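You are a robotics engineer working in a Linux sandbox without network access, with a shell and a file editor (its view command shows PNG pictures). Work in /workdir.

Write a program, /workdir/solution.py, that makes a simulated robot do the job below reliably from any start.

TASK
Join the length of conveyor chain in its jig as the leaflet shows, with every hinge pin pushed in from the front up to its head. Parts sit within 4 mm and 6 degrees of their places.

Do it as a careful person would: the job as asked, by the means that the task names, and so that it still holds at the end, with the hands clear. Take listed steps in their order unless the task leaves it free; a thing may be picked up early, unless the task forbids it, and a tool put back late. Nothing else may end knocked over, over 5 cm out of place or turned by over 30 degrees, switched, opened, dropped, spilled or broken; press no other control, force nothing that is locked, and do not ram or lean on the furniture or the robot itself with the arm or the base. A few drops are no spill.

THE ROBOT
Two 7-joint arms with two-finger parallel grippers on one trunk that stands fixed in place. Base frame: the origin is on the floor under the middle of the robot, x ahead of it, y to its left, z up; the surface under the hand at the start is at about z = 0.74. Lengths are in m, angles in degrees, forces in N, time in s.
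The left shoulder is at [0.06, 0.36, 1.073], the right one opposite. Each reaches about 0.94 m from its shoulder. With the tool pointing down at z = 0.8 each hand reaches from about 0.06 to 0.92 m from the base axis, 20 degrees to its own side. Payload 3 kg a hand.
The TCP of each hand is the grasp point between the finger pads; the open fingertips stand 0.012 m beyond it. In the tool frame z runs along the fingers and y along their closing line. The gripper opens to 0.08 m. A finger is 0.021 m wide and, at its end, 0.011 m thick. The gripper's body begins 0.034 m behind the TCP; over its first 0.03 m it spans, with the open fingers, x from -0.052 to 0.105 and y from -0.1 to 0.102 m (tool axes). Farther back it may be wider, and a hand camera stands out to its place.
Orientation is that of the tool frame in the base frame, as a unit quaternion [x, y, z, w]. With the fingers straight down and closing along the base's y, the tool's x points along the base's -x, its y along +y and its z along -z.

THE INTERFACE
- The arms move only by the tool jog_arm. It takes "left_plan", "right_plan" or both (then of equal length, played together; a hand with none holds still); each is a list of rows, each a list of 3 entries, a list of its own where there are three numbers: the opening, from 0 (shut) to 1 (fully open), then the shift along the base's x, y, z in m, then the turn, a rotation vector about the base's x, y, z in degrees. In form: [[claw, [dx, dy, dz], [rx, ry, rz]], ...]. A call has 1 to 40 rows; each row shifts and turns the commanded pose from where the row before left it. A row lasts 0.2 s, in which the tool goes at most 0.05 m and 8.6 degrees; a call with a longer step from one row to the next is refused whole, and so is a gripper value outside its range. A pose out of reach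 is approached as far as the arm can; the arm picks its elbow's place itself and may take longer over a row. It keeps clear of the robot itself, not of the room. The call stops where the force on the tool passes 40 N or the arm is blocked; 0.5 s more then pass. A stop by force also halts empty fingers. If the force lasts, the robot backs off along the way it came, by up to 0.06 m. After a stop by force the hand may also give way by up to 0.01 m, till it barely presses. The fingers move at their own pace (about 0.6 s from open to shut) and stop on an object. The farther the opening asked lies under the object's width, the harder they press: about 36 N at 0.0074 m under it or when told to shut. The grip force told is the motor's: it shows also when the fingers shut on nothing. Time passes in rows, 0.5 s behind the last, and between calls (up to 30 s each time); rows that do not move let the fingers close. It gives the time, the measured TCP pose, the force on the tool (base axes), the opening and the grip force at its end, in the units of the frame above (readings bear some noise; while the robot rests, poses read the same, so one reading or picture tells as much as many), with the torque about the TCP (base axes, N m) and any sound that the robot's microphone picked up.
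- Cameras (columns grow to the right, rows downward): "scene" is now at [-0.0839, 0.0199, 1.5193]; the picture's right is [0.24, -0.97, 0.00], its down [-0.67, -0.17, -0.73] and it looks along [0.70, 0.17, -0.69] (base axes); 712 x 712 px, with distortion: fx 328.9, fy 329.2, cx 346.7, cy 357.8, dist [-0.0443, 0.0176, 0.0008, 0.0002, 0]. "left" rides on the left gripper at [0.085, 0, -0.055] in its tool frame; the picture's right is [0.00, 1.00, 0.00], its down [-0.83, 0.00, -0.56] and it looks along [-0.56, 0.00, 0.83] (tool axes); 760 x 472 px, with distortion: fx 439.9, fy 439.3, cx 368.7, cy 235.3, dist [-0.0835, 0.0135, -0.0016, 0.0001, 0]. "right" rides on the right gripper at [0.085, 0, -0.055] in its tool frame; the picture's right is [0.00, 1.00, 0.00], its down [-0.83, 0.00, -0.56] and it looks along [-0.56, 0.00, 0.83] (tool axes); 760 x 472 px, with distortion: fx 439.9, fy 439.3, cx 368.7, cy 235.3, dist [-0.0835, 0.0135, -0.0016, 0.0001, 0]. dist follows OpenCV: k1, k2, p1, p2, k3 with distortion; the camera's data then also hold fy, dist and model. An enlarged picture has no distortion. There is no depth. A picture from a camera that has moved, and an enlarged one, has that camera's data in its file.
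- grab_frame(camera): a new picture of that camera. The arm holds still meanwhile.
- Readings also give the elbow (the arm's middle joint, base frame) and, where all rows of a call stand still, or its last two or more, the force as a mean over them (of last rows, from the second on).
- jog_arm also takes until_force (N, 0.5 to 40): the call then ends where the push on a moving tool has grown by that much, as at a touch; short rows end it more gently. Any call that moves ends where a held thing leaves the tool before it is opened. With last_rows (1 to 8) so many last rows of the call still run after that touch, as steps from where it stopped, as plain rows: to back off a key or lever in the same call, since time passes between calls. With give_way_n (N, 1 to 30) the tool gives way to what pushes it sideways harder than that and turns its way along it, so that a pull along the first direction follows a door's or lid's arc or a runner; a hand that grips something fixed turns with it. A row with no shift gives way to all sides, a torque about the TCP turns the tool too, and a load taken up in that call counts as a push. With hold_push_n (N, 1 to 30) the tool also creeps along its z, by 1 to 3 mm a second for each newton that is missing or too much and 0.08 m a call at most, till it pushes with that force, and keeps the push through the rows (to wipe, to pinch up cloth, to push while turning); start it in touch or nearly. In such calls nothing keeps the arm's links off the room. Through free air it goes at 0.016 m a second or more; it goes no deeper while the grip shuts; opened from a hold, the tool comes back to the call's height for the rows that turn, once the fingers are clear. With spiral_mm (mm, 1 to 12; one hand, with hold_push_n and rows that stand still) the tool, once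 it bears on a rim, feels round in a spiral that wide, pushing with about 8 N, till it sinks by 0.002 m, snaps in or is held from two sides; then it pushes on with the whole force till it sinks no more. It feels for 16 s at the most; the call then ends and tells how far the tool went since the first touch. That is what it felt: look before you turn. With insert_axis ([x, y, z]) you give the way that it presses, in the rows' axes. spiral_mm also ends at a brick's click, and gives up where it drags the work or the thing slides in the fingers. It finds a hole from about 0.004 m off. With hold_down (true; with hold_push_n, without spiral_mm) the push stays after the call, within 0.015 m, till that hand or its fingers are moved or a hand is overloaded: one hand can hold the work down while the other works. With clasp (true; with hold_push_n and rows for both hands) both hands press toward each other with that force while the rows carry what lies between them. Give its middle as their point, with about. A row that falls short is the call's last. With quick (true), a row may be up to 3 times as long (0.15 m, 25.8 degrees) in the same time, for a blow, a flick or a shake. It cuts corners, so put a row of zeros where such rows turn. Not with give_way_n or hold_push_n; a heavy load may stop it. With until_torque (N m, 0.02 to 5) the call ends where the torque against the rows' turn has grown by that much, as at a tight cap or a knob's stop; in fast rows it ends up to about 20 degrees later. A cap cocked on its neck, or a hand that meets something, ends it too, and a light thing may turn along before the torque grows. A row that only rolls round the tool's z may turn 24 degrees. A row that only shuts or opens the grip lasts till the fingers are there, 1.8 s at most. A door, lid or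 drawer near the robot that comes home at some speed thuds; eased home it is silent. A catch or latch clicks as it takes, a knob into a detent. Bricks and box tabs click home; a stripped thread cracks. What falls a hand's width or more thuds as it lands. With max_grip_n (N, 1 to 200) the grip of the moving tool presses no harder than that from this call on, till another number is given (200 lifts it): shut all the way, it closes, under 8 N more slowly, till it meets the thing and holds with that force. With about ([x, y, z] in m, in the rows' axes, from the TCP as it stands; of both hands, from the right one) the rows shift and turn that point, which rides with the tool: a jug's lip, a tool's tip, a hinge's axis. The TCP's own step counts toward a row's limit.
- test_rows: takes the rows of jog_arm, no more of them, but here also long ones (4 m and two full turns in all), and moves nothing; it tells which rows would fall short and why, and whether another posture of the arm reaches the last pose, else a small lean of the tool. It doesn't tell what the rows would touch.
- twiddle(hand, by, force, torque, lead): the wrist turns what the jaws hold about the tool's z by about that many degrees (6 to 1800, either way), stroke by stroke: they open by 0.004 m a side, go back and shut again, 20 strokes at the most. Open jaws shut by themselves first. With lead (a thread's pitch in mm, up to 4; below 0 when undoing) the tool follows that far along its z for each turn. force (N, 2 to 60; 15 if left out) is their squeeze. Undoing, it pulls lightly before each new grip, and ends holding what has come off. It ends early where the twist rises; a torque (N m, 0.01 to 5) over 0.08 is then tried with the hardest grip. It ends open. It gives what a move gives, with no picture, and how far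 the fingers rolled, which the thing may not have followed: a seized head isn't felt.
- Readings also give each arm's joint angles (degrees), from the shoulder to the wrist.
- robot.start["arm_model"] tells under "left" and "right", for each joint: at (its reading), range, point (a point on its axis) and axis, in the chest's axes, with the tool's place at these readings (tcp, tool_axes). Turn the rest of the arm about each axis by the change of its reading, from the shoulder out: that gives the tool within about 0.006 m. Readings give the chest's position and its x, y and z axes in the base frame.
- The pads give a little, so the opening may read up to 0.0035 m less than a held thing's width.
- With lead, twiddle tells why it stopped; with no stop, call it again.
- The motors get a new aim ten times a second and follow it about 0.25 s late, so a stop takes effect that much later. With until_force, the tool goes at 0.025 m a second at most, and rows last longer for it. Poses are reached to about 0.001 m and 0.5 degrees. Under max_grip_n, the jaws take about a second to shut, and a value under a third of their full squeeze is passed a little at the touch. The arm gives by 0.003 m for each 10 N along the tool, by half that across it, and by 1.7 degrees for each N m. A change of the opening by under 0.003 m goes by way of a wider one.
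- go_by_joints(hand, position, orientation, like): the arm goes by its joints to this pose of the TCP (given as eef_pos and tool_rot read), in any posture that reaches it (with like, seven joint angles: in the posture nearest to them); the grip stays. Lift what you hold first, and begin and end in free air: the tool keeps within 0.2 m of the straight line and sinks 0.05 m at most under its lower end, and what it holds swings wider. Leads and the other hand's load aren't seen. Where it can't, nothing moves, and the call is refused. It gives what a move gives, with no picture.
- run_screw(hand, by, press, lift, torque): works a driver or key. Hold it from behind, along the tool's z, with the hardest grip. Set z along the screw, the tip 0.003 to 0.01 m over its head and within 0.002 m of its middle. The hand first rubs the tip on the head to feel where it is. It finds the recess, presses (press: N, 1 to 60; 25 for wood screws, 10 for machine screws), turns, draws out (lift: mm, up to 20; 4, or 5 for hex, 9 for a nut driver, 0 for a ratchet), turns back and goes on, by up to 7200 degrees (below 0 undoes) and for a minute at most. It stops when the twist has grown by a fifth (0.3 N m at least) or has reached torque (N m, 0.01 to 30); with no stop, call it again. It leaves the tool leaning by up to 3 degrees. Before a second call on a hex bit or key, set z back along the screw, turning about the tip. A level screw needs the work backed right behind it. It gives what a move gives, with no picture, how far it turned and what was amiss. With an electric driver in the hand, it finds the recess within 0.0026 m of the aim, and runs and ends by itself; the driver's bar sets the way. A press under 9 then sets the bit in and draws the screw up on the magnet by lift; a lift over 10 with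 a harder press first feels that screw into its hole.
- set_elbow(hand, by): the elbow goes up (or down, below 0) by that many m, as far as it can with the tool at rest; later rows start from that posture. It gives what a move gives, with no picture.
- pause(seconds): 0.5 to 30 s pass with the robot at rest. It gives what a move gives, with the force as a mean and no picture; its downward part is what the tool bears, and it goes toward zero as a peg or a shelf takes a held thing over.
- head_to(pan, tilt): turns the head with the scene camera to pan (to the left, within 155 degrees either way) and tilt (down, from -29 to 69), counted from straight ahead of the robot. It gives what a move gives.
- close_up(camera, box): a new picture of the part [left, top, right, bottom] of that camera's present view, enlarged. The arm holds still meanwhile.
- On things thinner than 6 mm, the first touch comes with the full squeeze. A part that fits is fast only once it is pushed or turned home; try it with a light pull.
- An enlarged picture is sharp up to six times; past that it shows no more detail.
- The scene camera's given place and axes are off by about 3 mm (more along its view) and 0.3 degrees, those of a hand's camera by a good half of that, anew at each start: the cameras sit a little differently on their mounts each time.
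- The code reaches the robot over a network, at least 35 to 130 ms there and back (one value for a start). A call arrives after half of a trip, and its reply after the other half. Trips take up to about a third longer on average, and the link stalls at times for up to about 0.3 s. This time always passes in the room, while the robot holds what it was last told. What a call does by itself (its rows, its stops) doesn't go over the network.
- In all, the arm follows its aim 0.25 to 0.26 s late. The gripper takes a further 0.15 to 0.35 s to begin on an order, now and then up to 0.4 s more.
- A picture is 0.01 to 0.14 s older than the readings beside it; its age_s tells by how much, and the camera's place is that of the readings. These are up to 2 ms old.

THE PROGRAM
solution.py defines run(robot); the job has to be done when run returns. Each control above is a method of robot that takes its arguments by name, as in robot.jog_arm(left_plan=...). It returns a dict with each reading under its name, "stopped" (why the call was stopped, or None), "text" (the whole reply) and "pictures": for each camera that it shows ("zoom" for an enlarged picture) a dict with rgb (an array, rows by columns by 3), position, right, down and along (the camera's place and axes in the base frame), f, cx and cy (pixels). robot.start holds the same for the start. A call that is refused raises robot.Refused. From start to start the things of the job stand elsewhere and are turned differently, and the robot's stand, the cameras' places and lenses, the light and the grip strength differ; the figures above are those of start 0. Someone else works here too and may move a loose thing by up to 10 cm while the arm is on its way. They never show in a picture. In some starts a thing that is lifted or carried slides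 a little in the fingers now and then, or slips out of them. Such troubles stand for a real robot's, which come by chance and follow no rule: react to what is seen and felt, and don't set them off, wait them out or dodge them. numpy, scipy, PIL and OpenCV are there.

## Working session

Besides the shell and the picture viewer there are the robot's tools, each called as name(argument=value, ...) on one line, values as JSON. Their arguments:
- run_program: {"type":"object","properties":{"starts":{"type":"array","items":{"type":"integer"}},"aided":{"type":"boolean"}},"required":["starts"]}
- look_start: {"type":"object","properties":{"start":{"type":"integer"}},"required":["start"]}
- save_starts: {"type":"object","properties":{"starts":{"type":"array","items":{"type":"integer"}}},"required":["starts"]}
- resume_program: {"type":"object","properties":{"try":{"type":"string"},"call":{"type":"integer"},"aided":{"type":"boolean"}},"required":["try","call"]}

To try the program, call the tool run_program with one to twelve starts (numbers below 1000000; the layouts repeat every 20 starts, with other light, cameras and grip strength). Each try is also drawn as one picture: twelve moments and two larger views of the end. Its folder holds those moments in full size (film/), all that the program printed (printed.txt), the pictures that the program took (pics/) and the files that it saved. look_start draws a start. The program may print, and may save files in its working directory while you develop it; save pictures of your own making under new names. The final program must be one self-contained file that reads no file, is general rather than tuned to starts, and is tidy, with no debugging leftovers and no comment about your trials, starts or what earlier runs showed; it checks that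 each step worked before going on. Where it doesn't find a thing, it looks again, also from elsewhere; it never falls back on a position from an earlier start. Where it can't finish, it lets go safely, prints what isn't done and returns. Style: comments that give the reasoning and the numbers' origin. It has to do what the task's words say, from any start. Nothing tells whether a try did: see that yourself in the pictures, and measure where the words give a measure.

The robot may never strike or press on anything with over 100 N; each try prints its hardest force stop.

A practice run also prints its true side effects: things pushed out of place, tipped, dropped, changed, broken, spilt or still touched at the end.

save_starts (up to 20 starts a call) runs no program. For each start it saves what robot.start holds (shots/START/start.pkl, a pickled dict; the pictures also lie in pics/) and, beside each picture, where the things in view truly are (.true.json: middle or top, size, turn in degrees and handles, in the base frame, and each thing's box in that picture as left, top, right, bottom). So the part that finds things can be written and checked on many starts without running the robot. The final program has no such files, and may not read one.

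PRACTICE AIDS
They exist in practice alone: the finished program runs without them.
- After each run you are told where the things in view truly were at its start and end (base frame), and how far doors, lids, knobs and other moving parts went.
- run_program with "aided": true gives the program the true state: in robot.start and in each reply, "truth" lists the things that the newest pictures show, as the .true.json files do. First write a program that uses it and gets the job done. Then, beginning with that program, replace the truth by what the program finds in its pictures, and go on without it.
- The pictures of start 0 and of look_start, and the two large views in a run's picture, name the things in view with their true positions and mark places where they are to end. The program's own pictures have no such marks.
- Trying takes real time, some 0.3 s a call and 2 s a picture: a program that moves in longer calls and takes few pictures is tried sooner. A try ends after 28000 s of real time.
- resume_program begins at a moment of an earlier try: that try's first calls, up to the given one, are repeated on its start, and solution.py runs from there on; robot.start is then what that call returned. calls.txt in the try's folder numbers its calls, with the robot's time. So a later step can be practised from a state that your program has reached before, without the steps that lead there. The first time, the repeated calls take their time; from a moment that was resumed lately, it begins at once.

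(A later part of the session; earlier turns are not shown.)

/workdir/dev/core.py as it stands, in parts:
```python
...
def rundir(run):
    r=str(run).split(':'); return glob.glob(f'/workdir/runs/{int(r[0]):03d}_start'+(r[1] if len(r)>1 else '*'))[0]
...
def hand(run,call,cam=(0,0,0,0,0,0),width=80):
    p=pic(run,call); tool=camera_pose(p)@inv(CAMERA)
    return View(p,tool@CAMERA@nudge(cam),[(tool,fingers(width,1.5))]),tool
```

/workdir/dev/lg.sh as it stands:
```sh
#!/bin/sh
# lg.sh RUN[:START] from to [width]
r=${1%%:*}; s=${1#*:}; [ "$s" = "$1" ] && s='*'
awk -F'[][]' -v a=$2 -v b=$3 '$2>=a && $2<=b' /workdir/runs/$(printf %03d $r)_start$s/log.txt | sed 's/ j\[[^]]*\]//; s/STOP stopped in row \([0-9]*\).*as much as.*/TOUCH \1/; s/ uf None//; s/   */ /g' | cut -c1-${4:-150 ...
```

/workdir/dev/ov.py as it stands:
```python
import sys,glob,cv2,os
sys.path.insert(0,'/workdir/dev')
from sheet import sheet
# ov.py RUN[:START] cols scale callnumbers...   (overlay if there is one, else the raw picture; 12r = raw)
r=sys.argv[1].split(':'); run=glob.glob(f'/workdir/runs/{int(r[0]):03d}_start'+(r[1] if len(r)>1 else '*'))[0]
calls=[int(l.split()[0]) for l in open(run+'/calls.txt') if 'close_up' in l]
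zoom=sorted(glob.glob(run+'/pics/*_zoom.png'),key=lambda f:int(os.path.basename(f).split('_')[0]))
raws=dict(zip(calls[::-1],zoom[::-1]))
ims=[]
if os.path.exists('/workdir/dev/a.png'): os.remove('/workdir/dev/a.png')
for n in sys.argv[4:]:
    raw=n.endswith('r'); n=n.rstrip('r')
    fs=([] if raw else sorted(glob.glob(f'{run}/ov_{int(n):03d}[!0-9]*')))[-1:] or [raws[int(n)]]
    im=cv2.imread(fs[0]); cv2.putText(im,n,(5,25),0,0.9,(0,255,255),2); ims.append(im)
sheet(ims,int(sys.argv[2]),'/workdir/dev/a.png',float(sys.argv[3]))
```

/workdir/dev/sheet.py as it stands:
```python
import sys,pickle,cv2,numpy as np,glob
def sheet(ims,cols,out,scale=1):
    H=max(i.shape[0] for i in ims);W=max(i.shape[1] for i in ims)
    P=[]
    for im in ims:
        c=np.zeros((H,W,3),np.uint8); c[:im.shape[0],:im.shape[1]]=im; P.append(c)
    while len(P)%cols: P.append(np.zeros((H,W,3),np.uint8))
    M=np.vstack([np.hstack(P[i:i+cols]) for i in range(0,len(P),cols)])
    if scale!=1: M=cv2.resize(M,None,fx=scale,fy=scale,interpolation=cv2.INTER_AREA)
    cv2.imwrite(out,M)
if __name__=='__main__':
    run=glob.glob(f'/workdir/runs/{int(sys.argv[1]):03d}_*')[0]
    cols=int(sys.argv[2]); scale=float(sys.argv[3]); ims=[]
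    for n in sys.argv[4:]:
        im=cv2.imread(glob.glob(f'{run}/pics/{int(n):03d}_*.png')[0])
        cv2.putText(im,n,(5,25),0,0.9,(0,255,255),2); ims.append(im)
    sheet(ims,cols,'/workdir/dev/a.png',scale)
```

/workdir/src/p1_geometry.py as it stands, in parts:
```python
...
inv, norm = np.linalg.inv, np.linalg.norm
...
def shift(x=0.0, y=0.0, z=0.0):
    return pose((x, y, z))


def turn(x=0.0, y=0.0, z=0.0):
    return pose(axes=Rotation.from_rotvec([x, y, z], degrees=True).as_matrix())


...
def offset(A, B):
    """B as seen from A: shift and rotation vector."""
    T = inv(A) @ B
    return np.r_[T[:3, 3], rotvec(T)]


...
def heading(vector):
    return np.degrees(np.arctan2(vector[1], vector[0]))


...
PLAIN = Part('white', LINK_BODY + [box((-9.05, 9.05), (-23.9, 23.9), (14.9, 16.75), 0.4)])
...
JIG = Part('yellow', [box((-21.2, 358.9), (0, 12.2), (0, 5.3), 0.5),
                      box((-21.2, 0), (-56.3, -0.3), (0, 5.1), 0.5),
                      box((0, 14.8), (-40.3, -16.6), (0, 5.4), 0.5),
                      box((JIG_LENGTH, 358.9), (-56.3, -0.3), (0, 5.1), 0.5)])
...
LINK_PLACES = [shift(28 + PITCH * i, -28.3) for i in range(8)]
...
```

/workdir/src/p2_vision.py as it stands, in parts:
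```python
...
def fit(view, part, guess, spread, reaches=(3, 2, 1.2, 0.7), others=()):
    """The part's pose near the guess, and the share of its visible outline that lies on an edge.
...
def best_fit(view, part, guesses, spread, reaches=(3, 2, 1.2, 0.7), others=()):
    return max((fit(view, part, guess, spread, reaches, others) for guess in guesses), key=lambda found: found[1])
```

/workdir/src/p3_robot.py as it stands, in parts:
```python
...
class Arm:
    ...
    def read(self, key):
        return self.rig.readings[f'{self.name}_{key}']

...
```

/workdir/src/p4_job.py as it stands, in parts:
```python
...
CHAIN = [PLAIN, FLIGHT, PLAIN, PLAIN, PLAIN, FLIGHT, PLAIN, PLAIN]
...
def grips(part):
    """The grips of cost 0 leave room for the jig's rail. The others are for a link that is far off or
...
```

```bash
cd /workdir && dev/lg.sh 15 236 270 170; python3 dev/ov.py 15 2 0.9 286 298 324 324r
```

```text
[236] t453 r rows 10 d[10. 0. 0.] uf 2.5 -> [549.4 -39.6 785.9] F[0.3 0.2 0. ] w9.7 
[237] t461 r rows 33 d[49.8 0.1 0. ] uf 6 -> [596.1 -39.4 786.9] F[-0.8 0.9 0.7] w9.7 TOUCH 33
[238] t462 r rows 1 d[0. 0. 0.] -> [595.9 -39.4 787.3] F[-3.2 0.1 1. ] w16.6 
[238] PRESS_PIN 5 7
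[239] t464 r rows 4 d[-13.1 -0. -0.3] -> [583.5 -40.6 785.9] F[ 0.5 1. -0.5] w16.7 
[240] t464 r rows 1 d[0. 0. 0.] -> [583.4 -40.6 785.9] F[-0.2 1.2 -0.3] w0.0 
[241] t467 r rows 12 d[11.6 0. 0. ] uf 7 -> [588.2 -39.7 784.8] F[-0.1 0.2 0.5] w0.0 TOUCH 9
[242] t468 r rows 3 d[-6. -0. -0.] -> [582.1 -40.1 785.8] F[ 0.4 -0.1 -0.2] w0.0 
[242] SEAT_PIN 5
[243] t470 r rows 10 d[-14.1 0.7 66.5] -> [567.4 -38.7 851.6] F[-0.3 0.1 0.4] w0.0 
[244] see_jig fit yellow match 1.00 off [ 0. -0.04 -0. -0. -0. 0.02]
[244] see_link best_fit blue match 0.69 off [ 1.13 -0.13 0.49 0.24 0.49 0.05]
[244] see_head fit red match 0.91 off [-0.07 0.26 -0. 0. 0. -0. ]
[244] head -0.14
[244] ADD_LINK 6
[244] plan [768. 372. 748.] left cost 0 open 68 risk 0.0 reach 87 [740. 344.]
[245] t473 r rows 8 d[-51.6 -32.6 220.8] -> [ 516.2 -71. 1073.2] F[-0.3 -0.4 0.6] w0.0 
[246] t477 r SWING -> [ 327.5 -684.1 1073.2] like [-50, 10, 0, 115, 0, 60, 0] 
[247] t479 l SWING -> [ 600. 368.6 1072.9] like [-1, 10, 0, 115, 0, 60, -44] 
[248] t483 l rows 14 d[ 168.3 3.6 -235.6] -> [767.4 372.7 837.2] F[ 0.3 -0.2 -0.1] w67.6 
[249] noted [('w', 767, 372, 749, -43, 0.61)]
[249] plan [767. 372. 749.] left cost 0 open 68 risk 0.0 reach 90 None
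[250] t484 l rows 3 d[-0.9 0. 0. ] -> [767. 372.9 837.5] F[ 0.5 -0.5 0.3] w67.6 
[251] t488 l rows 14 d[ 0. 0. -66.] uf 4 -> [767.5 373.4 772.4] F[ 0.3 -0.1 0.5] w67.6 
[252] t489 l rows 5 d[ 0. 0. -12.] uf 6 -> [768.2 373.6 761.1] F[ 0.5 0.7 -0.7] w67.6 
[253] t490 l rows 1 d[-0.5 -0.8 -1.1] uf 6 -> [767.1 372.3 758.8] F[-1. -0.6 0.4] w67.6 
[254] t492 l rows 1 d[0. 0. 0.] -> [767.2 372.3 758.9] F[ 0.6 0.5 -0.1] w54.7 
[254] LAY_LINK 6
[255] t497 l rows 26 d[-134.2 -490.1 51.5] -> [ 634. -116.7 810.6] F[-0.4 -0.4 -0.1] w54.7 
[256] see_held fit white match 0.44 off [ 0.11 0.06 0.34 0.06 -3.47 -0.02]
[256] see_held best_fit white match 0.83 off [-0.14 -0. -5.38 -0.05 5.73 -0.1 ]
[256] see_held fit white match 0.82 off [-0.14 0.01 0.07 0. 0.2 -0.02]
[256] held [ 0.25 0.08 -4.56 0.15 2.64 0. ]
[256] see_jig fit yellow match 0.98 off [ 0.25 0.46 0. -0. -0. -0.12]
[257] t502 l rows 6 d[ -0.2 1. -15.3] uf 6 -> [ 633.3 -115.6 795.9] F[ 0. 0.7 -0.9] w54.7 
[258] t502 l rows 1 d[-0.2 -0.7 -0.2] uf 6 -> [ 633.2 -116.9 795.8] F[ 0.3 0.4 -0.8] w54.7 
[259] t504 l rows 11 d[ 5. -0. -0.] uf 2 -> [ 635.6 -116.8 795.1] F[-0.2 0. -0.6] w54.7 TOUCH 7
[260] t505 l rows 1 d[ 0.4 -0. -0. ] uf 7 -> [ 635.6 -116.8 795.1] F[ 0.2 0. -0.3] w54.7 
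[261] t508 l rows 13 d[ 0.4 18.8 -0. ] uf 7 -> [635. -98.5 795. ] F[ 0.5 -0.1 -0.5] w54.7 
[262] t509 l rows 1 d[ 0. 0.4 -0. ] uf 5 -> [635.1 -98.6 795.1] F[ 0.1 -0.3 -0.1] w54.7 
[263] t510 l rows 2 d[ 0. 0.5 -0. ] uf 5 -> [635.5 -97.9 794.9] F[-1.5 -0.6 -1.3] w54.7 
[264] t512 l rows 10 d[ 0. 0. -4.5] uf 2 -> [635.5 -97.6 793.9] F[-0.9 -0.8 -0.8] w54.7 TOUCH 6
[265] t513 l rows 1 d[0. 0. 0.] -> [635.4 -97.7 793.9] F[-0.5 0.8 -0.8] w68.0 
[266] t515 l rows 4 d[ 0. 0. 60.] -> [635.7 -97.5 853.8] F[-0.1 -0.9 -0.6] w68.0 
[267] see_link best_fit white match 0.78 off [-0.68 -0.2 0.12 0.02 -0.3 -0.14]
[267] ADD_LINK 7
[267] plan [742. 43. 749.] left cost 0 open 68 risk 0.0 reach 45 [739. -6.]
[268] t517 l rows 8 d[105.4 140.1 -16.6] -> [742. 42.8 835.8] F[-0.1 0.7 -0.7] w68.0 
[269] noted [('w', 743, 44, 749, 126, 0.59)]
[269] plan [743. 44. 749.] left cost 0 open 68 risk 0.0 reach 46 [739. -6.]
[270] t519 l rows 3 d[0.9 0.5 0. ] -> [742.7 42.6 835.9] F[ 0.5 0. -0.4] w68.0 
```

View /workdir/dev/a.png

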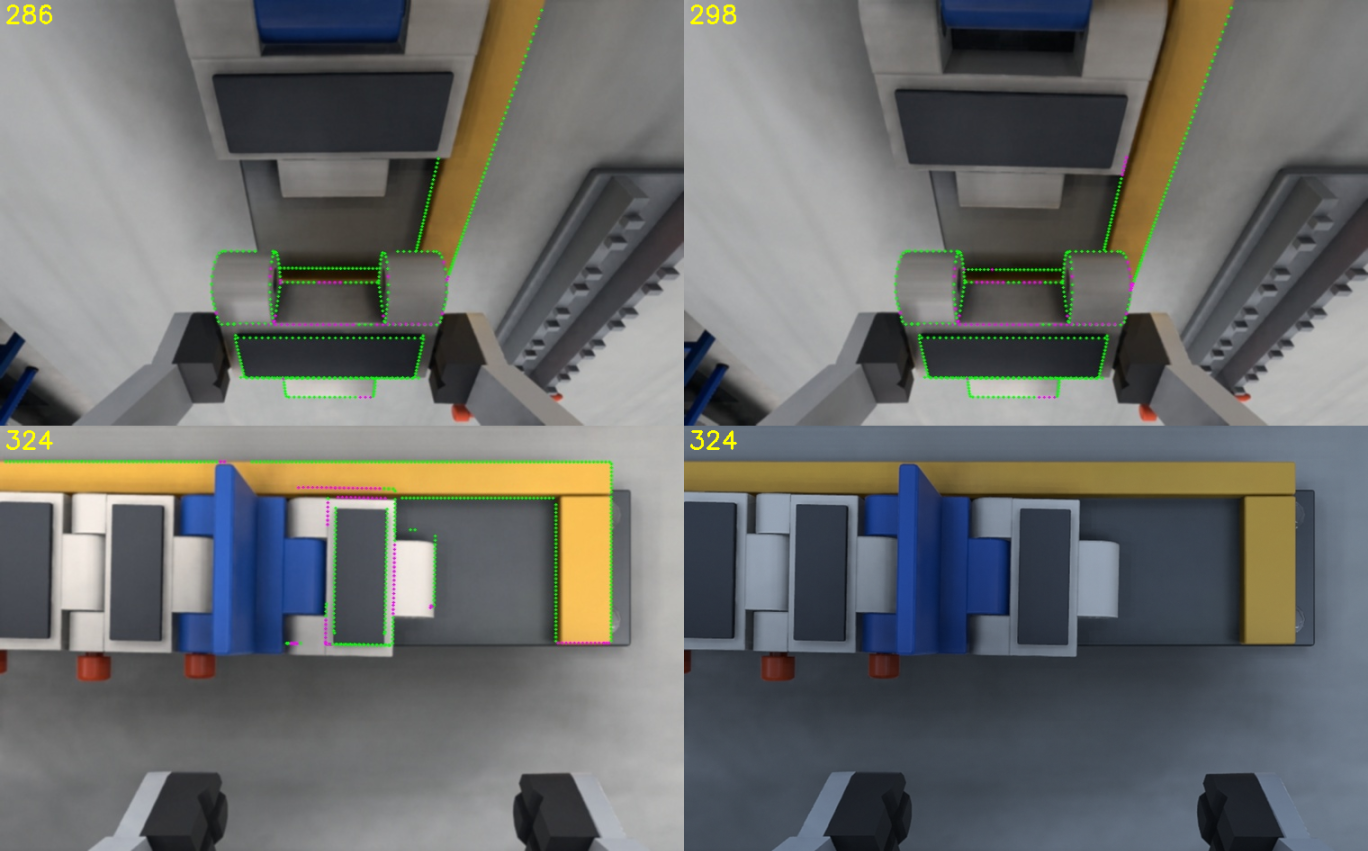

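```bash
cd /workdir && dev/lg.sh 15 330 385 150
```

```text
[330] t640 l rows 11 d[ 148.7 -117.8 -228.7] -> [630.1 -95.8 844.3] F[-0.3 0.4 -0.1] w68.1 
[331] noted [('w', 631, -94, 779, -92, 0.55)]
[331] plan [631. -94. 779.] left cost 0 open 68 risk 2.8 reach 72 [ 539. -106.]
[332] t643 l rows 3 d[0.2 0.8 0. ] -> [630.7 -94.4 844.4] F[0.7 0. 0.8] w68.1 
[333] t646 l rows 9 d[ 0. 0. -42.3] uf 4 -> [630.8 -93.7 801.4] F[0.5 0.1 0.1] w68.1 
[334] t647 l rows 5 d[ 0. 0. -12.] uf 6 -> [631.2 -92.9 790.3] F[-0.5 -0.3 0.5] w68.1 
[335] t648 l rows 1 d[-0.2 -0.8 -0.6] uf 6 -> [631.6 -93.9 789.3] F[ 0. -0.5 -0.3] w68.1 
[336] t650 l rows 1 d[0. 0. 0.] -> [631.6 -93.9 789.3] F[ 0.1 -0.2 0.7] w54.8 
[336] PUT_DOWN
[337] t652 l rows 11 d[-92.4 -11.2 -5.2] -> [ 539. -104.7 785.1] F[ 0.5 -0.6 -0.7] w54.8 
[338] t654 l rows 7 d[ 0. 0. -19.] uf 2 -> [ 538.7 -105. 764.4] F[-0.4 -0.3 -0.3] w54.8 
[339] t657 l rows 18 d[ 0. 0. -12.] uf 2 -> [ 538.6 -106. 759.3] F[ 0.6 -1.5 -0.2] w54.8 TOUCH 11
[340] t658 l rows 1 d[0. 0. 0.] -> [ 538.5 -106. 759.3] F[-0.2 -0.2 -0.4] w67.9 
[340] plan [ 539. -106. 749.] left cost 0 open 68 risk 0.0 reach 128 None
[341] t660 l rows 5 d[ 0. -0.4 77.9] -> [ 538.2 -106.3 836.3] F[ 0.1 -0.3 0.9] w67.9 
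[342] noted [('w', 538, -106, 749, -90, 0.63)]
[342] plan [ 538. -106. 749.] left cost 0 open 68 risk 0.0 reach 129 None
[343] t662 l rows 3 d[-0.2 -0.4 0. ] -> [ 538.1 -106.2 836.1] F[0.4 0.1 0.6] w67.9 
[344] t665 l rows 14 d[ 0. 0. -66.] uf 4 -> [ 537.4 -106.2 771.7] F[-0.2 -0.2 0.2] w67.9 
[345] t667 l rows 5 d[ 0. 0. -12.] uf 6 -> [ 538.7 -106.9 759.9] F[ 0.6 -0.2 0. ] w67.9 
[346] t667 l rows 1 d[-0.2 0.4 -0.4] uf 6 -> [ 537.7 -106. 758.9] F[ 1. -0.4 0.5] w67.9 
[347] t669 l rows 1 d[0. 0. 0.] -> [ 537.7 -106.1 758.8] F[-0.5 -0.6 0. ] w54.8 
[347] LAY_LINK 6
[348] t672 l rows 11 d[ 95.1 -11.8 51.6] -> [ 633.5 -116.5 808.9] F[-0.3 0. -0.6] w54.8 
[349] see_held fit white match 0.82 off [ 0.48 0.02 0.02 0.01 -0.03 0.1 ]
[349] held [ 0.62 0.02 0.4 -0.24 0.02 0.09]
[349] see_jig fit yellow match 0.98 off [-0.26 -0.62 0. -0. -0. -0.04]
[350] t674 l rows 7 d[ -0.8 0.8 -20.2] uf 6 -> [ 632.9 -116.3 790.1] F[-0.7 -0.4 -0.2] w54.8 
[351] t676 l rows 11 d[ 5. -0. -0.] uf 2 -> [ 635.3 -116.9 790.1] F[-0.5 0.5 -0.7] w54.8 TOUCH 9
[352] t677 l rows 1 d[ 0.4 -0. -0. ] uf 7 -> [ 635.3 -116.9 790.1] F[-0.5 -0.5 -0.3] w54.8 
[353] t680 l rows 13 d[ 0.4 18.7 -0. ] uf 7 -> [ 634.8 -108.1 790.9] F[-0.6 -1.5 0.5] w54.8 TOUCH 10
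[354] t681 l rows 3 d[-2. -1.5 0. ] uf 7 -> [ 633.4 -109.1 789. ] F[-0.3 0.2 -0.2] w54.8 
[355] t683 l rows 8 d[ 0. 4. -0.] uf 3 -> [ 633.2 -107.9 791.1] F[-0.5 -0.9 0.6] w54.8 TOUCH 6
[356] t686 l rows 11 d[ 2.3 1.2 -0. ] uf 15 -> [ 635.3 -107.9 791. ] F[-0.3 -3.4 1.3] w54.8 
[357] t687 l rows 7 d[ 0.3 9.6 -0. ] uf 7 -> [ 635.4 -107.7 791.3] F[-1.2 -2.2 1.6] w54.8 TOUCH 6
[358] t689 l rows 4 d[-2. -9.5 0. ] -> [ 633.1 -116.5 788.9] F[ 0.1 -0.3 -0.7] w54.8 
[358] LAY_LINK 6
[359] t690 l rows 3 d[-1.6 -1.1 20.2] -> [ 631.5 -117.9 809.4] F[ 0.9 1.8 -1. ] w54.8 
[360] see_held fit white match 0.83 off [ 0.17 -0. -0.1 0.05 -0.09 0.02]
[360] held [ 0.79 0.02 0.3 -0.19 -0.07 0.11]
[360] see_jig fit yellow match 0.94 off [ 0.4 0.12 0. -0. -0. 0.01]
[361] t692 l rows 7 d[ 0.2 -0.3 -20.1] uf 6 -> [ 632. -117.5 789.4] F[ 0.7 0.5 -0.6] w54.8 
[362] t693 l rows 1 d[ 0.5 -0. 0.8] uf 6 -> [ 632.7 -117. 790.7] F[ 0.1 0.2 -0.5] w54.8 
[363] t696 l rows 10 d[ 5. -0. -0.] uf 2 -> [ 635.4 -116.7 790.4] F[-1.1 -0.5 -0.6] w54.8 TOUCH 10
[364] t696 l rows 1 d[ 0.4 -0. -0. ] uf 7 -> [ 635.4 -116.7 790.4] F[-1.6 0. 0.1] w54.8 
[365] t699 l rows 13 d[ 0.4 18.1 -0. ] uf 7 -> [ 635.5 -108. 790.9] F[-4.9 0.6 1.1] w54.8 TOUCH 11
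[366] t700 l rows 3 d[-2. -1.5 0. ] uf 7 -> [ 634.6 -108.8 790.7] F[-1. 0. -0.3] w54.8 
[367] t702 l rows 8 d[ 0. 4. -0.] uf 3 -> [ 633.9 -107.6 791.6] F[ 0. -0.1 0.6] w54.8 TOUCH 7
[368] t705 l rows 11 d[ 2.3 1.2 -0. ] uf 15 -> [ 635.7 -107.8 790.9] F[-1.9 -2.9 0.1] w54.8 
[369] t706 l rows 7 d[ 0.3 9.2 -0. ] uf 7 -> [ 635.3 -107.4 791.9] F[-2.7 -1.7 1.1] w54.8 TOUCH 4
[370] t708 l rows 5 d[ -2. -10. 0.] -> [ 634.9 -117.6 791.2] F[ 0.3 0. -0.2] w54.8 
[370] LAY_LINK 6
[371] t709 l rows 3 d[-1.5 -1.1 20.2] -> [ 634. -118.7 812.2] F[ 1.1 -0.5 0.4] w54.8 
[372] see_held fit white match 0.84 off [-0.08 0.03 0.06 0.04 0.1 -0.01]
[372] held [ 0.71 0.05 0.35 -0.15 0.03 0.1 ]
[372] see_jig fit yellow match 0.94 off [-0.58 -0.21 -0. -0. 0. 0.04]
[373] t711 l rows 7 d[ -0. 0.5 -20.3] uf 6 -> [ 633.2 -118.7 790.9] F[ 0.5 -0.2 -0.6] w54.8 
[374] t712 l rows 1 d[-0.3 1. -0.2] uf 6 -> [ 633.1 -117.4 790.9] F[-0.3 -0.3 0.6] w54.8 
[375] t715 l rows 11 d[ 5. -0. -0.] uf 2 -> [ 635.6 -116.5 790.1] F[-0.1 0.9 -0.7] w54.8 TOUCH 9
[376] t716 l rows 1 d[ 0.4 -0. -0. ] uf 7 -> [ 635.6 -116.6 790.1] F[-0.2 0.2 -0.9] w54.8 
[377] t718 l rows 13 d[ 0.4 18.6 -0. ] uf 7 -> [ 635.4 -107.8 791.7] F[-0.2 -2. 0.6] w54.8 TOUCH 11
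[378] t719 l rows 3 d[-2. -1.5 0. ] uf 7 -> [ 633.4 -108.3 789.8] F[ 0.6 -0.2 0.1] w54.8 
[379] t721 l rows 9 d[ 0. 4. -0.] uf 3 -> [ 633.9 -108.1 790.9] F[ 0.4 -0.4 0.2] w54.8 TOUCH 7
[380] t724 l rows 11 d[ 2.3 1.2 -0. ] uf 15 -> [ 635.1 -108. 791. ] F[-0.1 -2.4 1. ] w54.8 
[381] t726 l rows 7 d[ 0.3 10. -0. ] uf 7 -> [ 635.4 -107.8 791.5] F[ 0.6 -2.3 0.7] w54.8 TOUCH 5
[382] t727 l rows 4 d[-2. -9.2 0. ] -> [ 633.9 -116.7 790.1] F[-0.3 0.3 -1.3] w54.8 
[382] TROUBLE in add_link the link does not go into its place
[382] RECOVER
[382] PUT_DOWN
[383] t730 l rows 12 d[-120.6 36. -6.8] -> [513.4 -81. 783.7] F[ 0. 0.2 -0.8] w54.8 
[384] t732 l rows 7 d[ 0. 0. -19.] uf 2 -> [513.4 -80. 764.6] F[ 0.8 -0.4 -1.3] w54.8 
[385] t735 l rows 18 d[ 0. 0. -12.] uf 2 -> [513.3 -80.8 759. ] F[0.5 0.7 0.5] w54.8 TOUCH 11
```

```bash
cd /workdir && dev/lg.sh 15 578 680 150 | grep -v "d\[0. 0. 0.\]"
```

```text
[578] t1084 l rows 5 d[ -2. -10.1 0. ] -> [ 634.7 -117.4 791.6] F[ 0.2 -0.6 -0.9] w54.9 
[578] TROUBLE in add_link the link does not go into its place
[578] RECOVER
[578] PUT_DOWN
[579] t1088 l rows 12 d[-120.4 36.5 -6.8] -> [512.2 -82.7 786.6] F[ 1. -0.8 -1.1] w54.9 
[580] t1090 l rows 7 d[ 0. 0. -19.] uf 2 -> [513.4 -80.5 766. ] F[-0.8 -0.2 -0.4] w54.9 
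[581] t1092 l rows 18 d[ 0. 0. -12.] uf 2 -> [513.5 -81.4 759.6] F[-1.2 0. 0.6] w54.9 TOUCH 12
[582] SURVEY
[583] t1097 l rows 11 d[-66.2 64.2 313.3] -> [ 447. -18.3 1071.1] F[-0.8 -0.2 -0.5] w67.9 
[584] t1100 l SWING -> [ 272. 722.2 1073.4] like [-60, 10, 0, 115, 0, 60, 0] 
[585] noted [('w', 761, 18, 749, 150, 0.67)]
[586] noted [('w', 513, -83, 748, -120, 0.67), ('w', 761, 18, 749, 150, 0.66), ('r', 749, -338, 763, -90, 0.88), ('r', 750, -310, 763, -90, 0.88)]
[586] ADD_LINK 6
[586] plan [513. -83. 748.] left cost 0 open 68 risk 0.0 reach 163 None
[587] t1107 l SWING -> [ 445.6 -17.8 1072.4] like [44, 10, 0, 115, 0, 60, -76] 
[588] t1109 l rows 10 d[ 67.1 -64.8 -235.1] -> [512.4 -82.3 836.1] F[1. 0.3 0.3] w67.9 
[589] noted [('w', 513, -82, 749, -120, 0.66)]
[589] plan [513. -82. 749.] left cost 0 open 68 risk 0.0 reach 163 None
[590] t1111 l rows 3 d[0.5 0.6 0. ] -> [513.6 -82. 837.1] F[-0.3 0.3 0. ] w67.9 
[591] t1114 l rows 14 d[ 0. 0. -66.1] uf 4 -> [514. -81.8 772.3] F[ 0.5 -0.1 0.3] w67.9 
[592] t1116 l rows 5 d[ 0. 0. -12.] uf 6 -> [513.7 -82.2 760. ] F[-0.2 0.6 -0.2] w67.9 
[593] t1117 l rows 1 d[-0.3 0.1 -0.5] uf 6 -> [513.4 -81.3 759.7] F[0.8 0.2 0. ] w67.9 
[594] LAY_LINK 6
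[595] t1121 l rows 12 d[119.9 -35.3 52.6] -> [ 633.8 -116.5 812. ] F[-0.1 0.5 -0.5] w55.2 
[596] see_held fit white match 0.83 off [ 0.2 0.09 -0.32 0.01 -0.04 0. ]
[596] held [ 0.89 0.1 -0.85 0.15 -0.04 -0.01]
[596] see_jig fit yellow match 0.91 off [-0.25 0.01 0. -0. -0. -0.02]
[597] t1124 l rows 7 d[ -0.2 0.4 -19.9] uf 6 -> [ 633.7 -116.7 792.6] F[-0.7 0.1 -0.7] w55.2 
[598] t1125 l rows 10 d[ 5. -0. -0.] uf 2 -> [ 635.4 -116.6 792.2] F[-0.6 0.4 -0.6] w55.2 TOUCH 6
[599] t1126 l rows 1 d[ 0.4 -0. -0. ] uf 7 -> [ 635.4 -116.7 792.3] F[-0.3 -0.6 -1. ] w55.2 
[600] t1129 l rows 13 d[ 0.4 18.9 -0. ] uf 7 -> [ 635.1 -107. 794.3] F[-0.2 -1.3 0.4] w55.2 TOUCH 9
[601] t1130 l rows 3 d[-2. -1.5 0. ] uf 7 -> [ 633.4 -108. 791.4] F[ 0. -0.1 -0.4] w55.2 
[602] t1132 l rows 9 d[ 0. 4. -0.] uf 3 -> [ 632.9 -107.4 792.9] F[ 0.3 -1.3 0.4] w55.2 TOUCH 8
[603] t1135 l rows 11 d[ 2.3 1.2 -0. ] uf 15 -> [ 635.1 -107.5 792.7] F[-0.3 -2.4 1.7] w55.2 
[604] t1136 l rows 7 d[ 0.3 9.7 -0. ] uf 7 -> [ 635.3 -107.3 793.2] F[ 0.5 -1. 1.8] w55.2 TOUCH 4
[605] t1138 l rows 4 d[-2. -9.4 0. ] -> [ 634.8 -116.7 792.4] F[ 0.2 0.5 -0.4] w55.2 
[605] LAY_LINK 6
[606] t1139 l rows 3 d[-1.5 -1.2 20.2] -> [ 632.7 -117.4 813.2] F[-0.8 0.5 0.3] w55.2 
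[607] see_held fit white match 0.83 off [ 0.07 0. -0.04 0.01 -0.04 0. ]
[607] held [ 0.97 0.1 -0.89 0.16 -0.09 -0.01]
[607] see_jig fit yellow match 0.93 off [ 0.25 0.2 0. -0. -0. -0. ]
[608] t1141 l rows 7 d[ 0.2 -0.2 -20.2] uf 6 -> [ 632.8 -118.3 792.5] F[ 0.4 1.1 -0.3] w55.2 
[609] t1142 l rows 1 d[ 0.1 0.8 -0.4] uf 6 -> [ 632.8 -117.2 792.2] F[ 0.5 -0.4 -0.6] w55.2 
[610] t1144 l rows 11 d[ 5. -0. -0.] uf 2 -> [ 635.4 -117.2 792.5] F[-1.6 0.1 -0.9] w55.2 TOUCH 8
[611] t1145 l rows 1 d[ 0.4 -0. -0. ] uf 7 -> [ 635.4 -117.2 792.5] F[ 0.5 -0.3 0.2] w55.2 
[612] t1148 l rows 13 d[ 0.4 19.3 -0. ] uf 7 -> [ 634.4 -107.1 793.4] F[ 0. -1.6 0.7] w55.2 TOUCH 11
[613] t1149 l rows 3 d[-2. -1.5 0. ] uf 7 -> [ 632.8 -107.6 792. ] F[ 0.8 -1.2 0.6] w55.2 
[614] t1150 l rows 8 d[ 0. 4. -0.] uf 3 -> [ 632.4 -107.3 792.2] F[-0.4 0.2 -0.7] w55.2 TOUCH 5
[615] t1153 l rows 11 d[ 2.3 1.2 -0. ] uf 15 -> [ 635.3 -106.1 792.7] F[ 0.2 -0.5 -0.9] w55.2 
[616] t1155 l rows 6 d[ 0.3 8.2 -0. ] uf 7 -> [635.4 -98.3 791.8] F[-1. 0. -1.] w55.2 
[617] t1157 l rows 10 d[ 0. 0. -4.5] uf 2 -> [635.5 -98.3 790.1] F[-0.7 -1.1 -0.4] w55.2 TOUCH 7
[619] t1159 l rows 4 d[ 0. 0. 60.] -> [636.2 -97.6 851.4] F[ 0.9 0.7 -0.9] w68.0 
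[620] see_link best_fit white match 0.82 off [ 0.13 -0.48 0.1 0.04 -0.38 -0.02]
[620] ADD_LINK 7
[620] plan [761. 18. 749.] left cost 0 open 68 risk 0.0 reach 18 None
[621] t1164 l rows 17 d[124.6 116.2 -12.8] -> [760.9 17.8 837.4] F[-0.3 0.5 -0.4] w68.0 
[622] noted [('w', 764, 17, 749, 150, 0.73)]
[622] plan [764. 17. 749.] left cost 0 open 68 risk 0.0 reach 14 None
[623] t1166 l rows 3 d[ 2.5 -0.8 0. ] -> [762.6 16.8 836.8] F[-0.4 0.7 -0.3] w68.0 
[624] t1169 l rows 14 d[ 0. 0. -66.2] uf 4 -> [762.5 16.3 770.6] F[ 0.3 0.2 -1.2] w68.0 
[625] t1171 l rows 5 d[ 0. 0. -12.] uf 6 -> [762. 16.8 759. ] F[-0.6 -0.8 -0.4] w68.0 
[626] t1172 l rows 1 d[1. 0.4 0.1] uf 6 -> [764.1 16.4 758.8] F[-0.3 -0.7 -0.4] w68.0 
[627] t1172 l rows 1 d[-0.2 0.6 0.2] uf 6 -> [763.7 17.5 758.8] F[0.3 0.4 0.1] w68.0 
[628] LAY_LINK 7
[629] t1179 l rows 24 d[-130.9 -173.6 54.4] -> [ 632.8 -154.5 814.6] F[ 0.1 -1.1 -0.2] w55.0 
[630] see_held fit white match 0.83 off [-0.15 0.06 -0.02 0.03 0.15 0.01]
[630] held [-0.13 0.06 0.25 -0.1 0.19 0.17]
[630] see_jig fit yellow match 0.91 off [-0.89 -0.24 -0. 0. 0. 0.03]
[631] t1182 l rows 7 d[ -0.1 0.8 -20.2] uf 6 -> [ 632.1 -154.1 794. ] F[ 0.3 -0.1 -0.5] w55.0 
[632] t1182 l rows 1 d[ 0.4 -0.8 -0.3] uf 6 -> [ 632.2 -155.1 794.1] F[ 0.3 0.1 -0.6] w55.0 
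[633] t1185 l rows 11 d[ 5. -0. -0.] uf 2 -> [ 635.4 -155.1 793.6] F[ 0.4 -0.6 -0.6] w55.0 TOUCH 8
[634] t1185 l rows 1 d[ 0.4 -0. -0. ] uf 7 -> [ 635.4 -155.2 793.6] F[ 0.3 0.7 -0.7] w55.0 
[635] t1189 l rows 13 d[ 0.4 18.8 -0. ] uf 7 -> [ 635.5 -137.4 793.6] F[-3. -1.3 -0.4] w55.0 
[636] t1190 l rows 7 d[-0.3 -1.8 -2.7] uf 8 -> [ 635.6 -139. 791.3] F[ 0.8 0.3 -0.1] w55.0 
[637] t1192 l rows 2 d[ 0. 0.8 -0. ] uf 5 -> [ 635.6 -139.1 791.3] F[ 0.6 -0.6 -0.9] w55.0 
[638] t1192 l rows 2 d[ 0. 0.9 -0. ] uf 5 -> [ 635.4 -137.9 790.8] F[-2.8 -0.6 -0.4] w55.0 
[639] t1194 l rows 10 d[ 0. 0. -4.5] uf 2 -> [ 635.4 -137.8 790.5] F[-0.9 -0.3 -0.7] w55.0 TOUCH 4
[641] t1196 l rows 4 d[ 0. 0. 60.] -> [ 634. -138.4 850.3] F[-0.2 0.6 -0.2] w67.9 
[642] see_link best_fit white match 0.78 off [-0.41 -0.05 0.23 -0.01 -0.37 0.05]
[642] ADD_PIN 6 False
[642] plan [ 750. -310. 763.] right cost 0.0 open 17 risk 0.6 reach 140 None
[643] t1199 l rows 9 d[-167. 144. 222.4] -> [ 471.2 6.2 1072.5] F[ 0.8 -0.3 0. ] w67.9 
[644] t1203 l SWING -> [ 272. 722.3 1072.9] like [-60, 10, 0, 115, 0, 60, 0] 
[645] t1208 r SWING -> [ 598.9 -318.5 1073.1] like [4, 10, 0, 115, 0, 60, -176] 
[646] t1210 r rows 10 d[ 117. 8.9 -235.9] -> [ 716.2 -309.9 835.9] F[ 0.2 0.4 -0.2] w17.0 
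[647] noted [('r', 753, -310, 763, -90, 0.92), ('r', 753, -339, 763, -90, 0.91)]
[647] plan [ 753. -310. 763.] right cost 0.0 open 17 risk 0.4 reach 137 None
[648] t1212 r rows 3 d[ 3.2 -0.8 0. ] -> [ 719. -310.8 836. ] F[0.5 0.3 0.2] w17.0 
[649] t1215 r rows 11 d[ 0. 0. -54.1] uf 4 -> [ 719.7 -310.1 783.1] F[ 0.1 -0.5 -0.5] w17.0 
[650] t1216 r rows 5 d[ 0. 0. -12.] uf 6 -> [ 718.6 -311.4 770.6] F[ 0.6 -0.2 0.2] w17.0 
[651] t1217 r rows 1 d[0.3 0.6 0.3] uf 6 -> [ 718.5 -311. 770.8] F[-0.5 -0.2 1. ] w17.0 
[652] THREAD_PIN 6
[653] t1222 r rows 15 d[-119.7 231.1 66.4] -> [597.7 -78.6 838.7] F[ 0.2 0.8 -0.6] w9.6 
[654] see_held fit red match 0.95 off [-0.04 0.1 -0.55 0.72 -0. 0.07]
[654] held [-0.04 0.72 -0.08 0.72 -0. 0.01]
[654] see_jig fit yellow match 0.88 off [-0. -0.15 0. -0. -0. -0.01]
[654] see_link best_fit blue match 0.63 off [-1.54 -0.98 -0.11 -0.01 0.15 1.74]
[654] see_link best_fit white match 0.78 off [-0.35 0.21 0.31 0.11 0.05 0.04]
[655] t1225 r rows 6 d[-63.3 0.3 -26.5] -> [535.2 -76.4 810.9] F[-0.7 -0.3 -0.1] w9.6 
[656] t1227 r rows 6 d[ 3. 0. -25.] uf 6 -> [537.7 -78.1 786.4] F[-0.1 -0.6 0.3] w9.6 
[657] t1228 r rows 1 d[ 0. -0.6 -0.2] uf 6 -> [537.9 -79.2 786.3] F[-0.2 0.9 -0.3] w9.6 
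[658] t1230 r rows 10 d[10. 0. 0.] uf 2.5 -> [548.1 -78.7 786.3] F[-0.2 0.6 0.6] w9.6 
[659] t1238 r rows 33 d[49.8 0.1 0. ] uf 6 -> [596.5 -79. 785.6] F[-3.5 -0.2 0.9] w9.6 
[660] PRESS_PIN 6 7
[661] t1241 r rows 4 d[-14.4 -0. -0.2] -> [584.4 -79. 785.5] F[-0.3 -0.2 -0.7] w16.7 
[663] t1244 r rows 11 d[10.4 0. 0. ] uf 7 -> [588. -79. 785.8] F[-0.4 0.4 0.5] w0.1 TOUCH 9
[664] t1245 r rows 3 d[-6. -0. -0.] -> [582.5 -78.5 785.6] F[-0.9 0.2 0.2] w0.1 
[664] SEAT_PIN 6
[665] t1248 r rows 10 d[-14.1 -0. 66.3] -> [567.9 -79.4 851. ] F[0. 0. 0.3] w0.1 
[666] see_jig fit yellow match 0.90 off [ 0.66 -0.57 0. -0. -0. 0.04]
[666] see_link best_fit white match 0.89 off [-1.71 -0.15 0.38 0. -0.08 -0.08]
[666] see_head fit red match 0.91 off [ 0.12 0.35 -0. 0. -0. 0. ]
[666] head -0.05
[666] ADD_PIN 7 False
[666] plan [ 753. -339. 763.] right cost 0.0 open 17 risk 0.0 reach 139 None
[667] t1252 r rows 11 d[ 151.3 -260.4 -14.9] -> [ 718.6 -338. 837.4] F[-0.1 0.4 0.4] w16.7 
[668] noted [('r', 753, -339, 763, -90, 0.9)]
[668] plan [ 753. -339. 763.] right cost 0.0 open 17 risk 0.0 reach 139 None
[669] t1253 r rows 3 d[-0.2 0. 0. ] -> [ 719. -338.8 836.5] F[0.4 0.8 0.2] w16.7 
[670] t1256 r rows 11 d[ 0. 0. -54.] uf 4 -> [ 719.8 -339.2 782.6] F[-0.3 -0.7 0.5] w16.7 
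[671] t1258 r rows 5 d[ 0. 0. -12.] uf 6 -> [ 719.2 -339.4 770.7] F[-0.1 0.3 -0.3] w16.7 
[672] THREAD_PIN 7
[673] t1262 r rows 15 d[-118.9 219.7 66.3] -> [ 599.1 -119.4 837. ] F[-0.1 0.3 -0.1] w9.7 
[674] see_held fit red match 0.97 off [-0.13 0.08 -0.77 0.49 -0. 0.12]
[674] held [-0.13 -0.04 -0.22 0.38 -0. 0.03]
[674] see_jig fit yellow match 0.90 off [-0.88 0.27 0. -0. -0. 0.01]
[674] see_link best_fit white match 0.78 off [-1.12 0.36 0.31 0.02 0.06 -0.19]
[674] see_link best_fit white match 0.78 off [-0.3 0.2 0.18 0.12 -0.1 0.09]
[675] t1265 r rows 6 d[-63.2 0.4 -26.2] -> [ 537.1 -119.5 809.6] F[ 0.9 -0.2 0.1] w9.7 
[676] t1267 r rows 6 d[ 3. 0. -25.] uf 6 -> [ 539.6 -118.5 785.6] F[0.5 0.7 0.6] w9.7 
[677] t1268 r rows 1 d[ 0. -0.3 0.4] uf 6 -> [ 539.7 -118.6 785.8] F[ 0.3 0.2 -0.7] w9.7 
[678] t1269 r rows 1 d[ 0. -0.3 0.3] uf 6 -> [ 539.7 -119.8 785.8] F[ 0. -0.3 0. ] w9.7 
[679] t1270 r rows 1 d[-0. 0.4 0.3] uf 6 -> [ 539.7 -119.7 785.8] F[-0.8 -1.1 -0.6] w9.7 
[680] t1270 r rows 1 d[-0. 0.4 0.3] uf 6 -> [ 539.4 -118.9 786.8] F[-1.1 0.3 -0.6] w9.7 
```

```bash
cd /workdir && ls runs/015_start1 | grep -v ov_ ; sed -n 350,356p runs/015_start1/calls.txt | cut -c1-400; grep -n "see_held fit white" runs/015_start1/log.txt | awk '{print $1}' | tr '\n' ' '; python3 dev/ov.py 15 2 0.9 349r 360r 372r 607r
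```

```text
calls.txt
film
film.png
log.txt
pics
printed.txt
solution.py
350 674.0 s jog_arm
351 676.4 s jog_arm
352 677.1 s jog_arm
353 679.8 s jog_arm
354 680.9 s jog_arm
355 682.8 s jog_arm
356 685.6 s jog_arm
28:[26] 117:[88] 141:[106] 233:[166] 365:[256] 367:[256] 406:[286] 421:[298] 435:[309] 489:[349] 503:[360] 518:[372] 556:[400] 570:[411] 584:[422] 620:[448] 634:[459] 649:[471] 685:[497] 700:[509] 714:[520] 751:[547] 765:[558] 779:[569] 816:[596] 830:[607] 859:[630] 
```

View /workdir/dev/a.png

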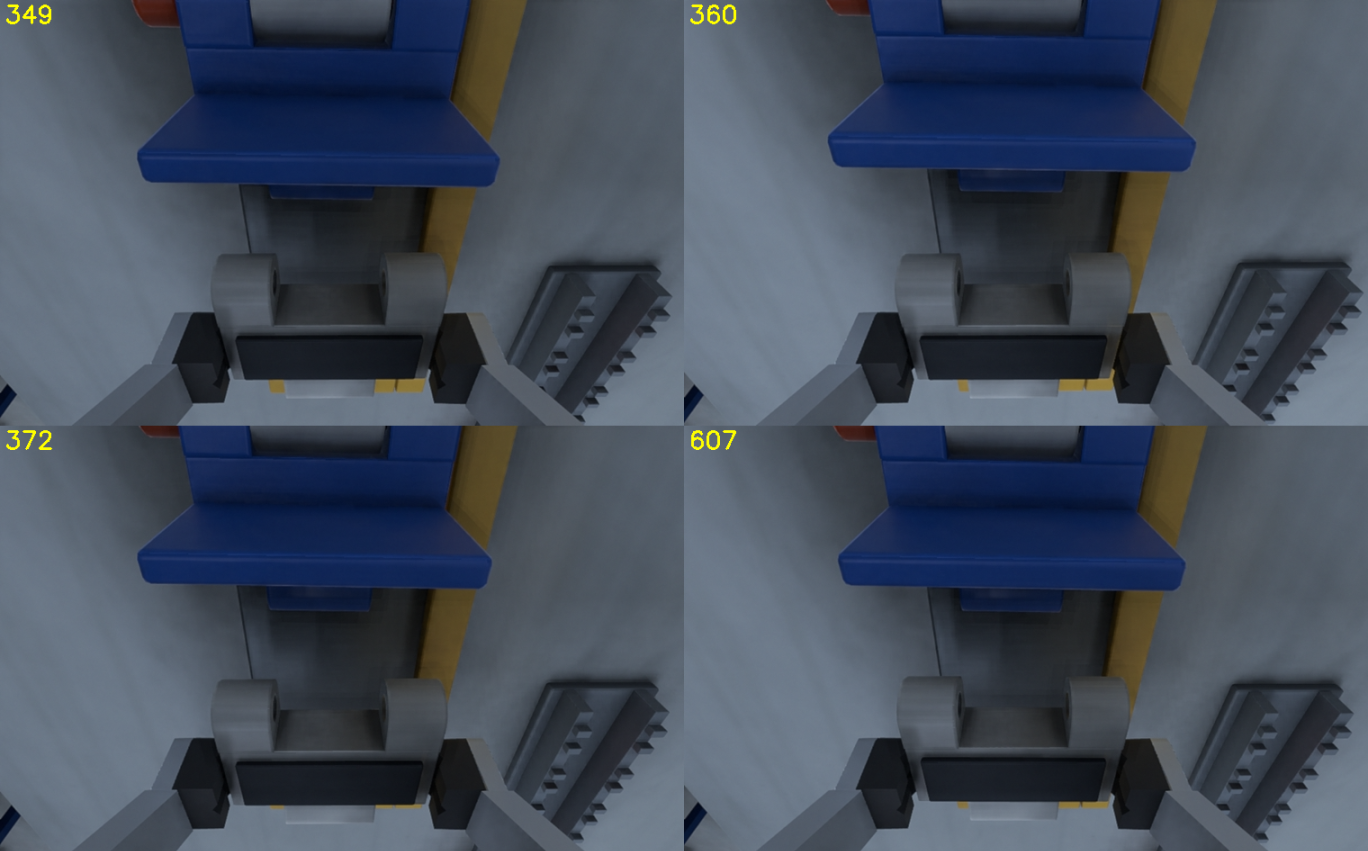

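```bash
cd /workdir && grep calibrated runs/015_start1/log.txt; cat > dev/t_nb.py <<'E'
exec(open('/workdir/dev/core.py').read())
import re
log=open(rundir(15)+'/log.txt').read()
cam={m[0]:np.array(m[1].split(),float) for m in re.findall(r'calibrated (\w+) cam \[([^\]]*)\]',log)}
jp={m[0]:np.array(m[1].split(),float) for m in re.findall(r'calibrated (\w+) cam \[[^\]]*\] jig \[([^\]]*)\]',log)}
for call,slot in [(256,6),(286,7),(298,7),(309,7)]+[(c,6) for c in (349,360,372,400,411,422,448,459,471,497,509,520,547,558,569,596,607)]+[(630,7)]:
    v,tool=hand(15,call,cam['left'],55)
    jig=shift(*jp['left'])@turn(z=-90)
    ch=lambda j:[(j@T,p.solids) for T,p in zip(LINK_PLACES[:slot],CHAIN)]
    g=tool@inv(grips(PLAIN)[0].tool)
    if g[1,0]>0: g=g@turn(z=180)
    H,mh=best_fit(v,PLAIN,[g,g@shift(z=-4)],(3,1,3,0.7,5,0.7))
    jig,m=fit(v,JIG,jig,(2,3,0.01,0.01,0.01,0.5),(4,2.5,1.2,0.7),ch(jig)+[(H,PLAIN.solids)])
    T,mn=best_fit(v,CHAIN[slot-1],[jig@LINK_PLACES[slot-1]@shift(x) for x in (0,-2.5,-5,2.5)],(3,2,1,0.7,0.7,2),others=ch(jig)[:-1]+[(H,PLAIN.solids)])
    o=offset(jig@LINK_PLACES[slot-1],T); h=offset(jig@LINK_PLACES[slot],H)
    print(call,f'jig {m:.2f} hd {heading(jig[:,0]):.2f} nb {mn:.2f}',o,'tongue tip y %.2f'%(o[1]+27.4*np.radians(o[5])),'held',h)
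E
python3 dev/t_nb.py
```

```text
[12]  calibrated left cam [ 0.51 -0.9  -1.19  0.   -0.02 -0.07] jig [664.35 168.81 770.2 ] [ 2.08  3.57  6.66  0.   -0.    0.11]
[60]  calibrated right cam [-0.94 -1.83 -0.26  0.    0.02  0.07] jig [663.3  169.09 770.2 ] [-0.27 -1.05 -0.   -0.   -0.    0.32]
256 jig 0.98 hd -90.34 nb 0.85 [ 0.92  0.15 -0.33 -0.07  0.01 -0.03] tongue tip y 0.13 held [17.82 -1.37 16.94  0.1   2.41  0.07]
286 jig 0.97 hd -90.27 nb 0.87 [ 1.08 -2.04 -0.01 -0.    0.05  0.75] tongue tip y -1.68 held [20.46 -2.68 25.49  0.16 -7.87  0.19]
298 jig 0.91 hd -90.27 nb 0.76 [ 3.6  -0.56  0.15  0.14 -0.48 -1.33] tongue tip y -1.20 held [19.35 -3.67 25.5  -0.23 -8.09 -0.19]
309 jig 0.91 hd -90.25 nb 0.71 [-4.57 -1.42  0.1   0.09 -0.36 -1.03] tongue tip y -1.91 held [19.25 -3.29 25.08 -0.06 -8.34 -0.16]
349 jig 0.92 hd -90.25 nb 0.86 [-3.08 -3.1  -0.13  0.08  0.07 -0.91] tongue tip y -3.54 held [17.76 -1.65 20.27  0.16 -0.25  0.2 ]
360 jig 0.93 hd -90.27 nb 0.65 [-3.84 -0.15  0.01  0.1  -0.01 -1.02] tongue tip y -0.64 held [19.47 -3.64 20.4   0.21 -0.02 -0.03]
372 jig 0.98 hd -90.21 nb 0.89 [-3.12 -3.26 -0.13  0.12  0.02 -1.13] tongue tip y -3.79 held [20.41 -1.27 23.4   0.15 -0.16  0.02]
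400 jig 0.99 hd -90.26 nb 0.88 [-3.61 -3.13 -0.15  0.13 -0.   -1.05] tongue tip y -3.63 held [21.55 -3.5  21.78  0.04 -0.28 -0.1 ]
411 jig 0.98 hd -90.26 nb 0.85 [-3.48 -3.15 -0.31  0.1   0.03 -1.04] tongue tip y -3.65 held [18.89 -2.36 22.17 -0.1  -0.18  0.04]
422 jig 0.93 hd -90.25 nb 0.88 [-2.65 -3.09 -0.25  0.08 -0.01 -1.02] tongue tip y -3.57 held [19.39 -1.79 21.5  -0.08 -0.44  0.01]
448 jig 1.00 hd -90.31 nb 0.85 [-3.23 -2.66 -0.42  0.08 -0.02 -0.97] tongue tip y -3.13 held [16.64 -4.78 23.1  -0.   -0.01  0.  ]
459 jig 0.97 hd -90.23 nb 0.84 [-3.04 -3.5  -0.16  0.15 -0.01 -1.2 ] tongue tip y -4.08 held [20.15 -3.14 23.39  0.09 -0.13  0.05]
471 jig 0.99 hd -90.30 nb 0.84 [-2.84 -3.54 -0.26  0.12  0.01 -1.14] tongue tip y -4.08 held [19.39 -3.36 22.17 -0.15  0.32  0.12]
497 jig 0.89 hd -90.22 nb 0.64 [-3.65 -0.32 -0.06  0.09 -0.05 -1.13] tongue tip y -0.86 held [16.25 -1.51 22.41 -0.17 -0.45 -0.67]
509 jig 0.95 hd -90.22 nb 0.64 [-3.88 -0.14  0.    0.14 -0.02 -1.04] tongue tip y -0.64 held [18.74 -2.48 22.41 -0.13 -0.24 -0.56]
520 jig 0.95 hd -90.25 nb 0.67 [-3.98 -0.21  0.11  0.16 -0.01 -1.02] tongue tip y -0.69 held [18.91 -3.09 21.62 -0.21 -0.76 -0.31]
547 jig 0.92 hd -90.26 nb 0.87 [-3.69 -2.68 -0.11  0.03  0.07 -0.85] tongue tip y -3.08 held [16.7  -2.47 21.72  0.38 -0.13  0.05]
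558 jig 0.97 hd -90.29 nb 0.93 [-3.69 -3.02 -0.12  0.09  0.16 -0.96] tongue tip y -3.48 held [19.09 -4.09 21.41  0.39 -0.29  0.09]
569 jig 0.93 hd -90.25 nb 0.84 [-3.41 -2.34 -0.27  0.12 -0.03 -0.95] tongue tip y -2.79 held [19.66 -2.4  22.52  0.37 -0.03  0.1 ]
596 jig 0.87 hd -90.22 nb 0.87 [-3.24 -2.48 -0.04  0.04  0.04 -0.91] tongue tip y -2.92 held [17.97 -1.59 22.28  0.25 -0.11 -0.29]
607 jig 0.94 hd -90.24 nb 0.87 [-3.72 -2.81 -0.07  0.1   0.02 -1.04] tongue tip y -3.30 held [19.25 -2.75 23.13  0.29 -0.26 -0.01]
630 jig 0.92 hd -90.26 nb 0.91 [ 0.63 -0.03  0.17 -0.03 -0.32 -0.07] tongue tip y -0.06 held [18.42 -2.64 26.21  0.32 -7.96  0.11]
```

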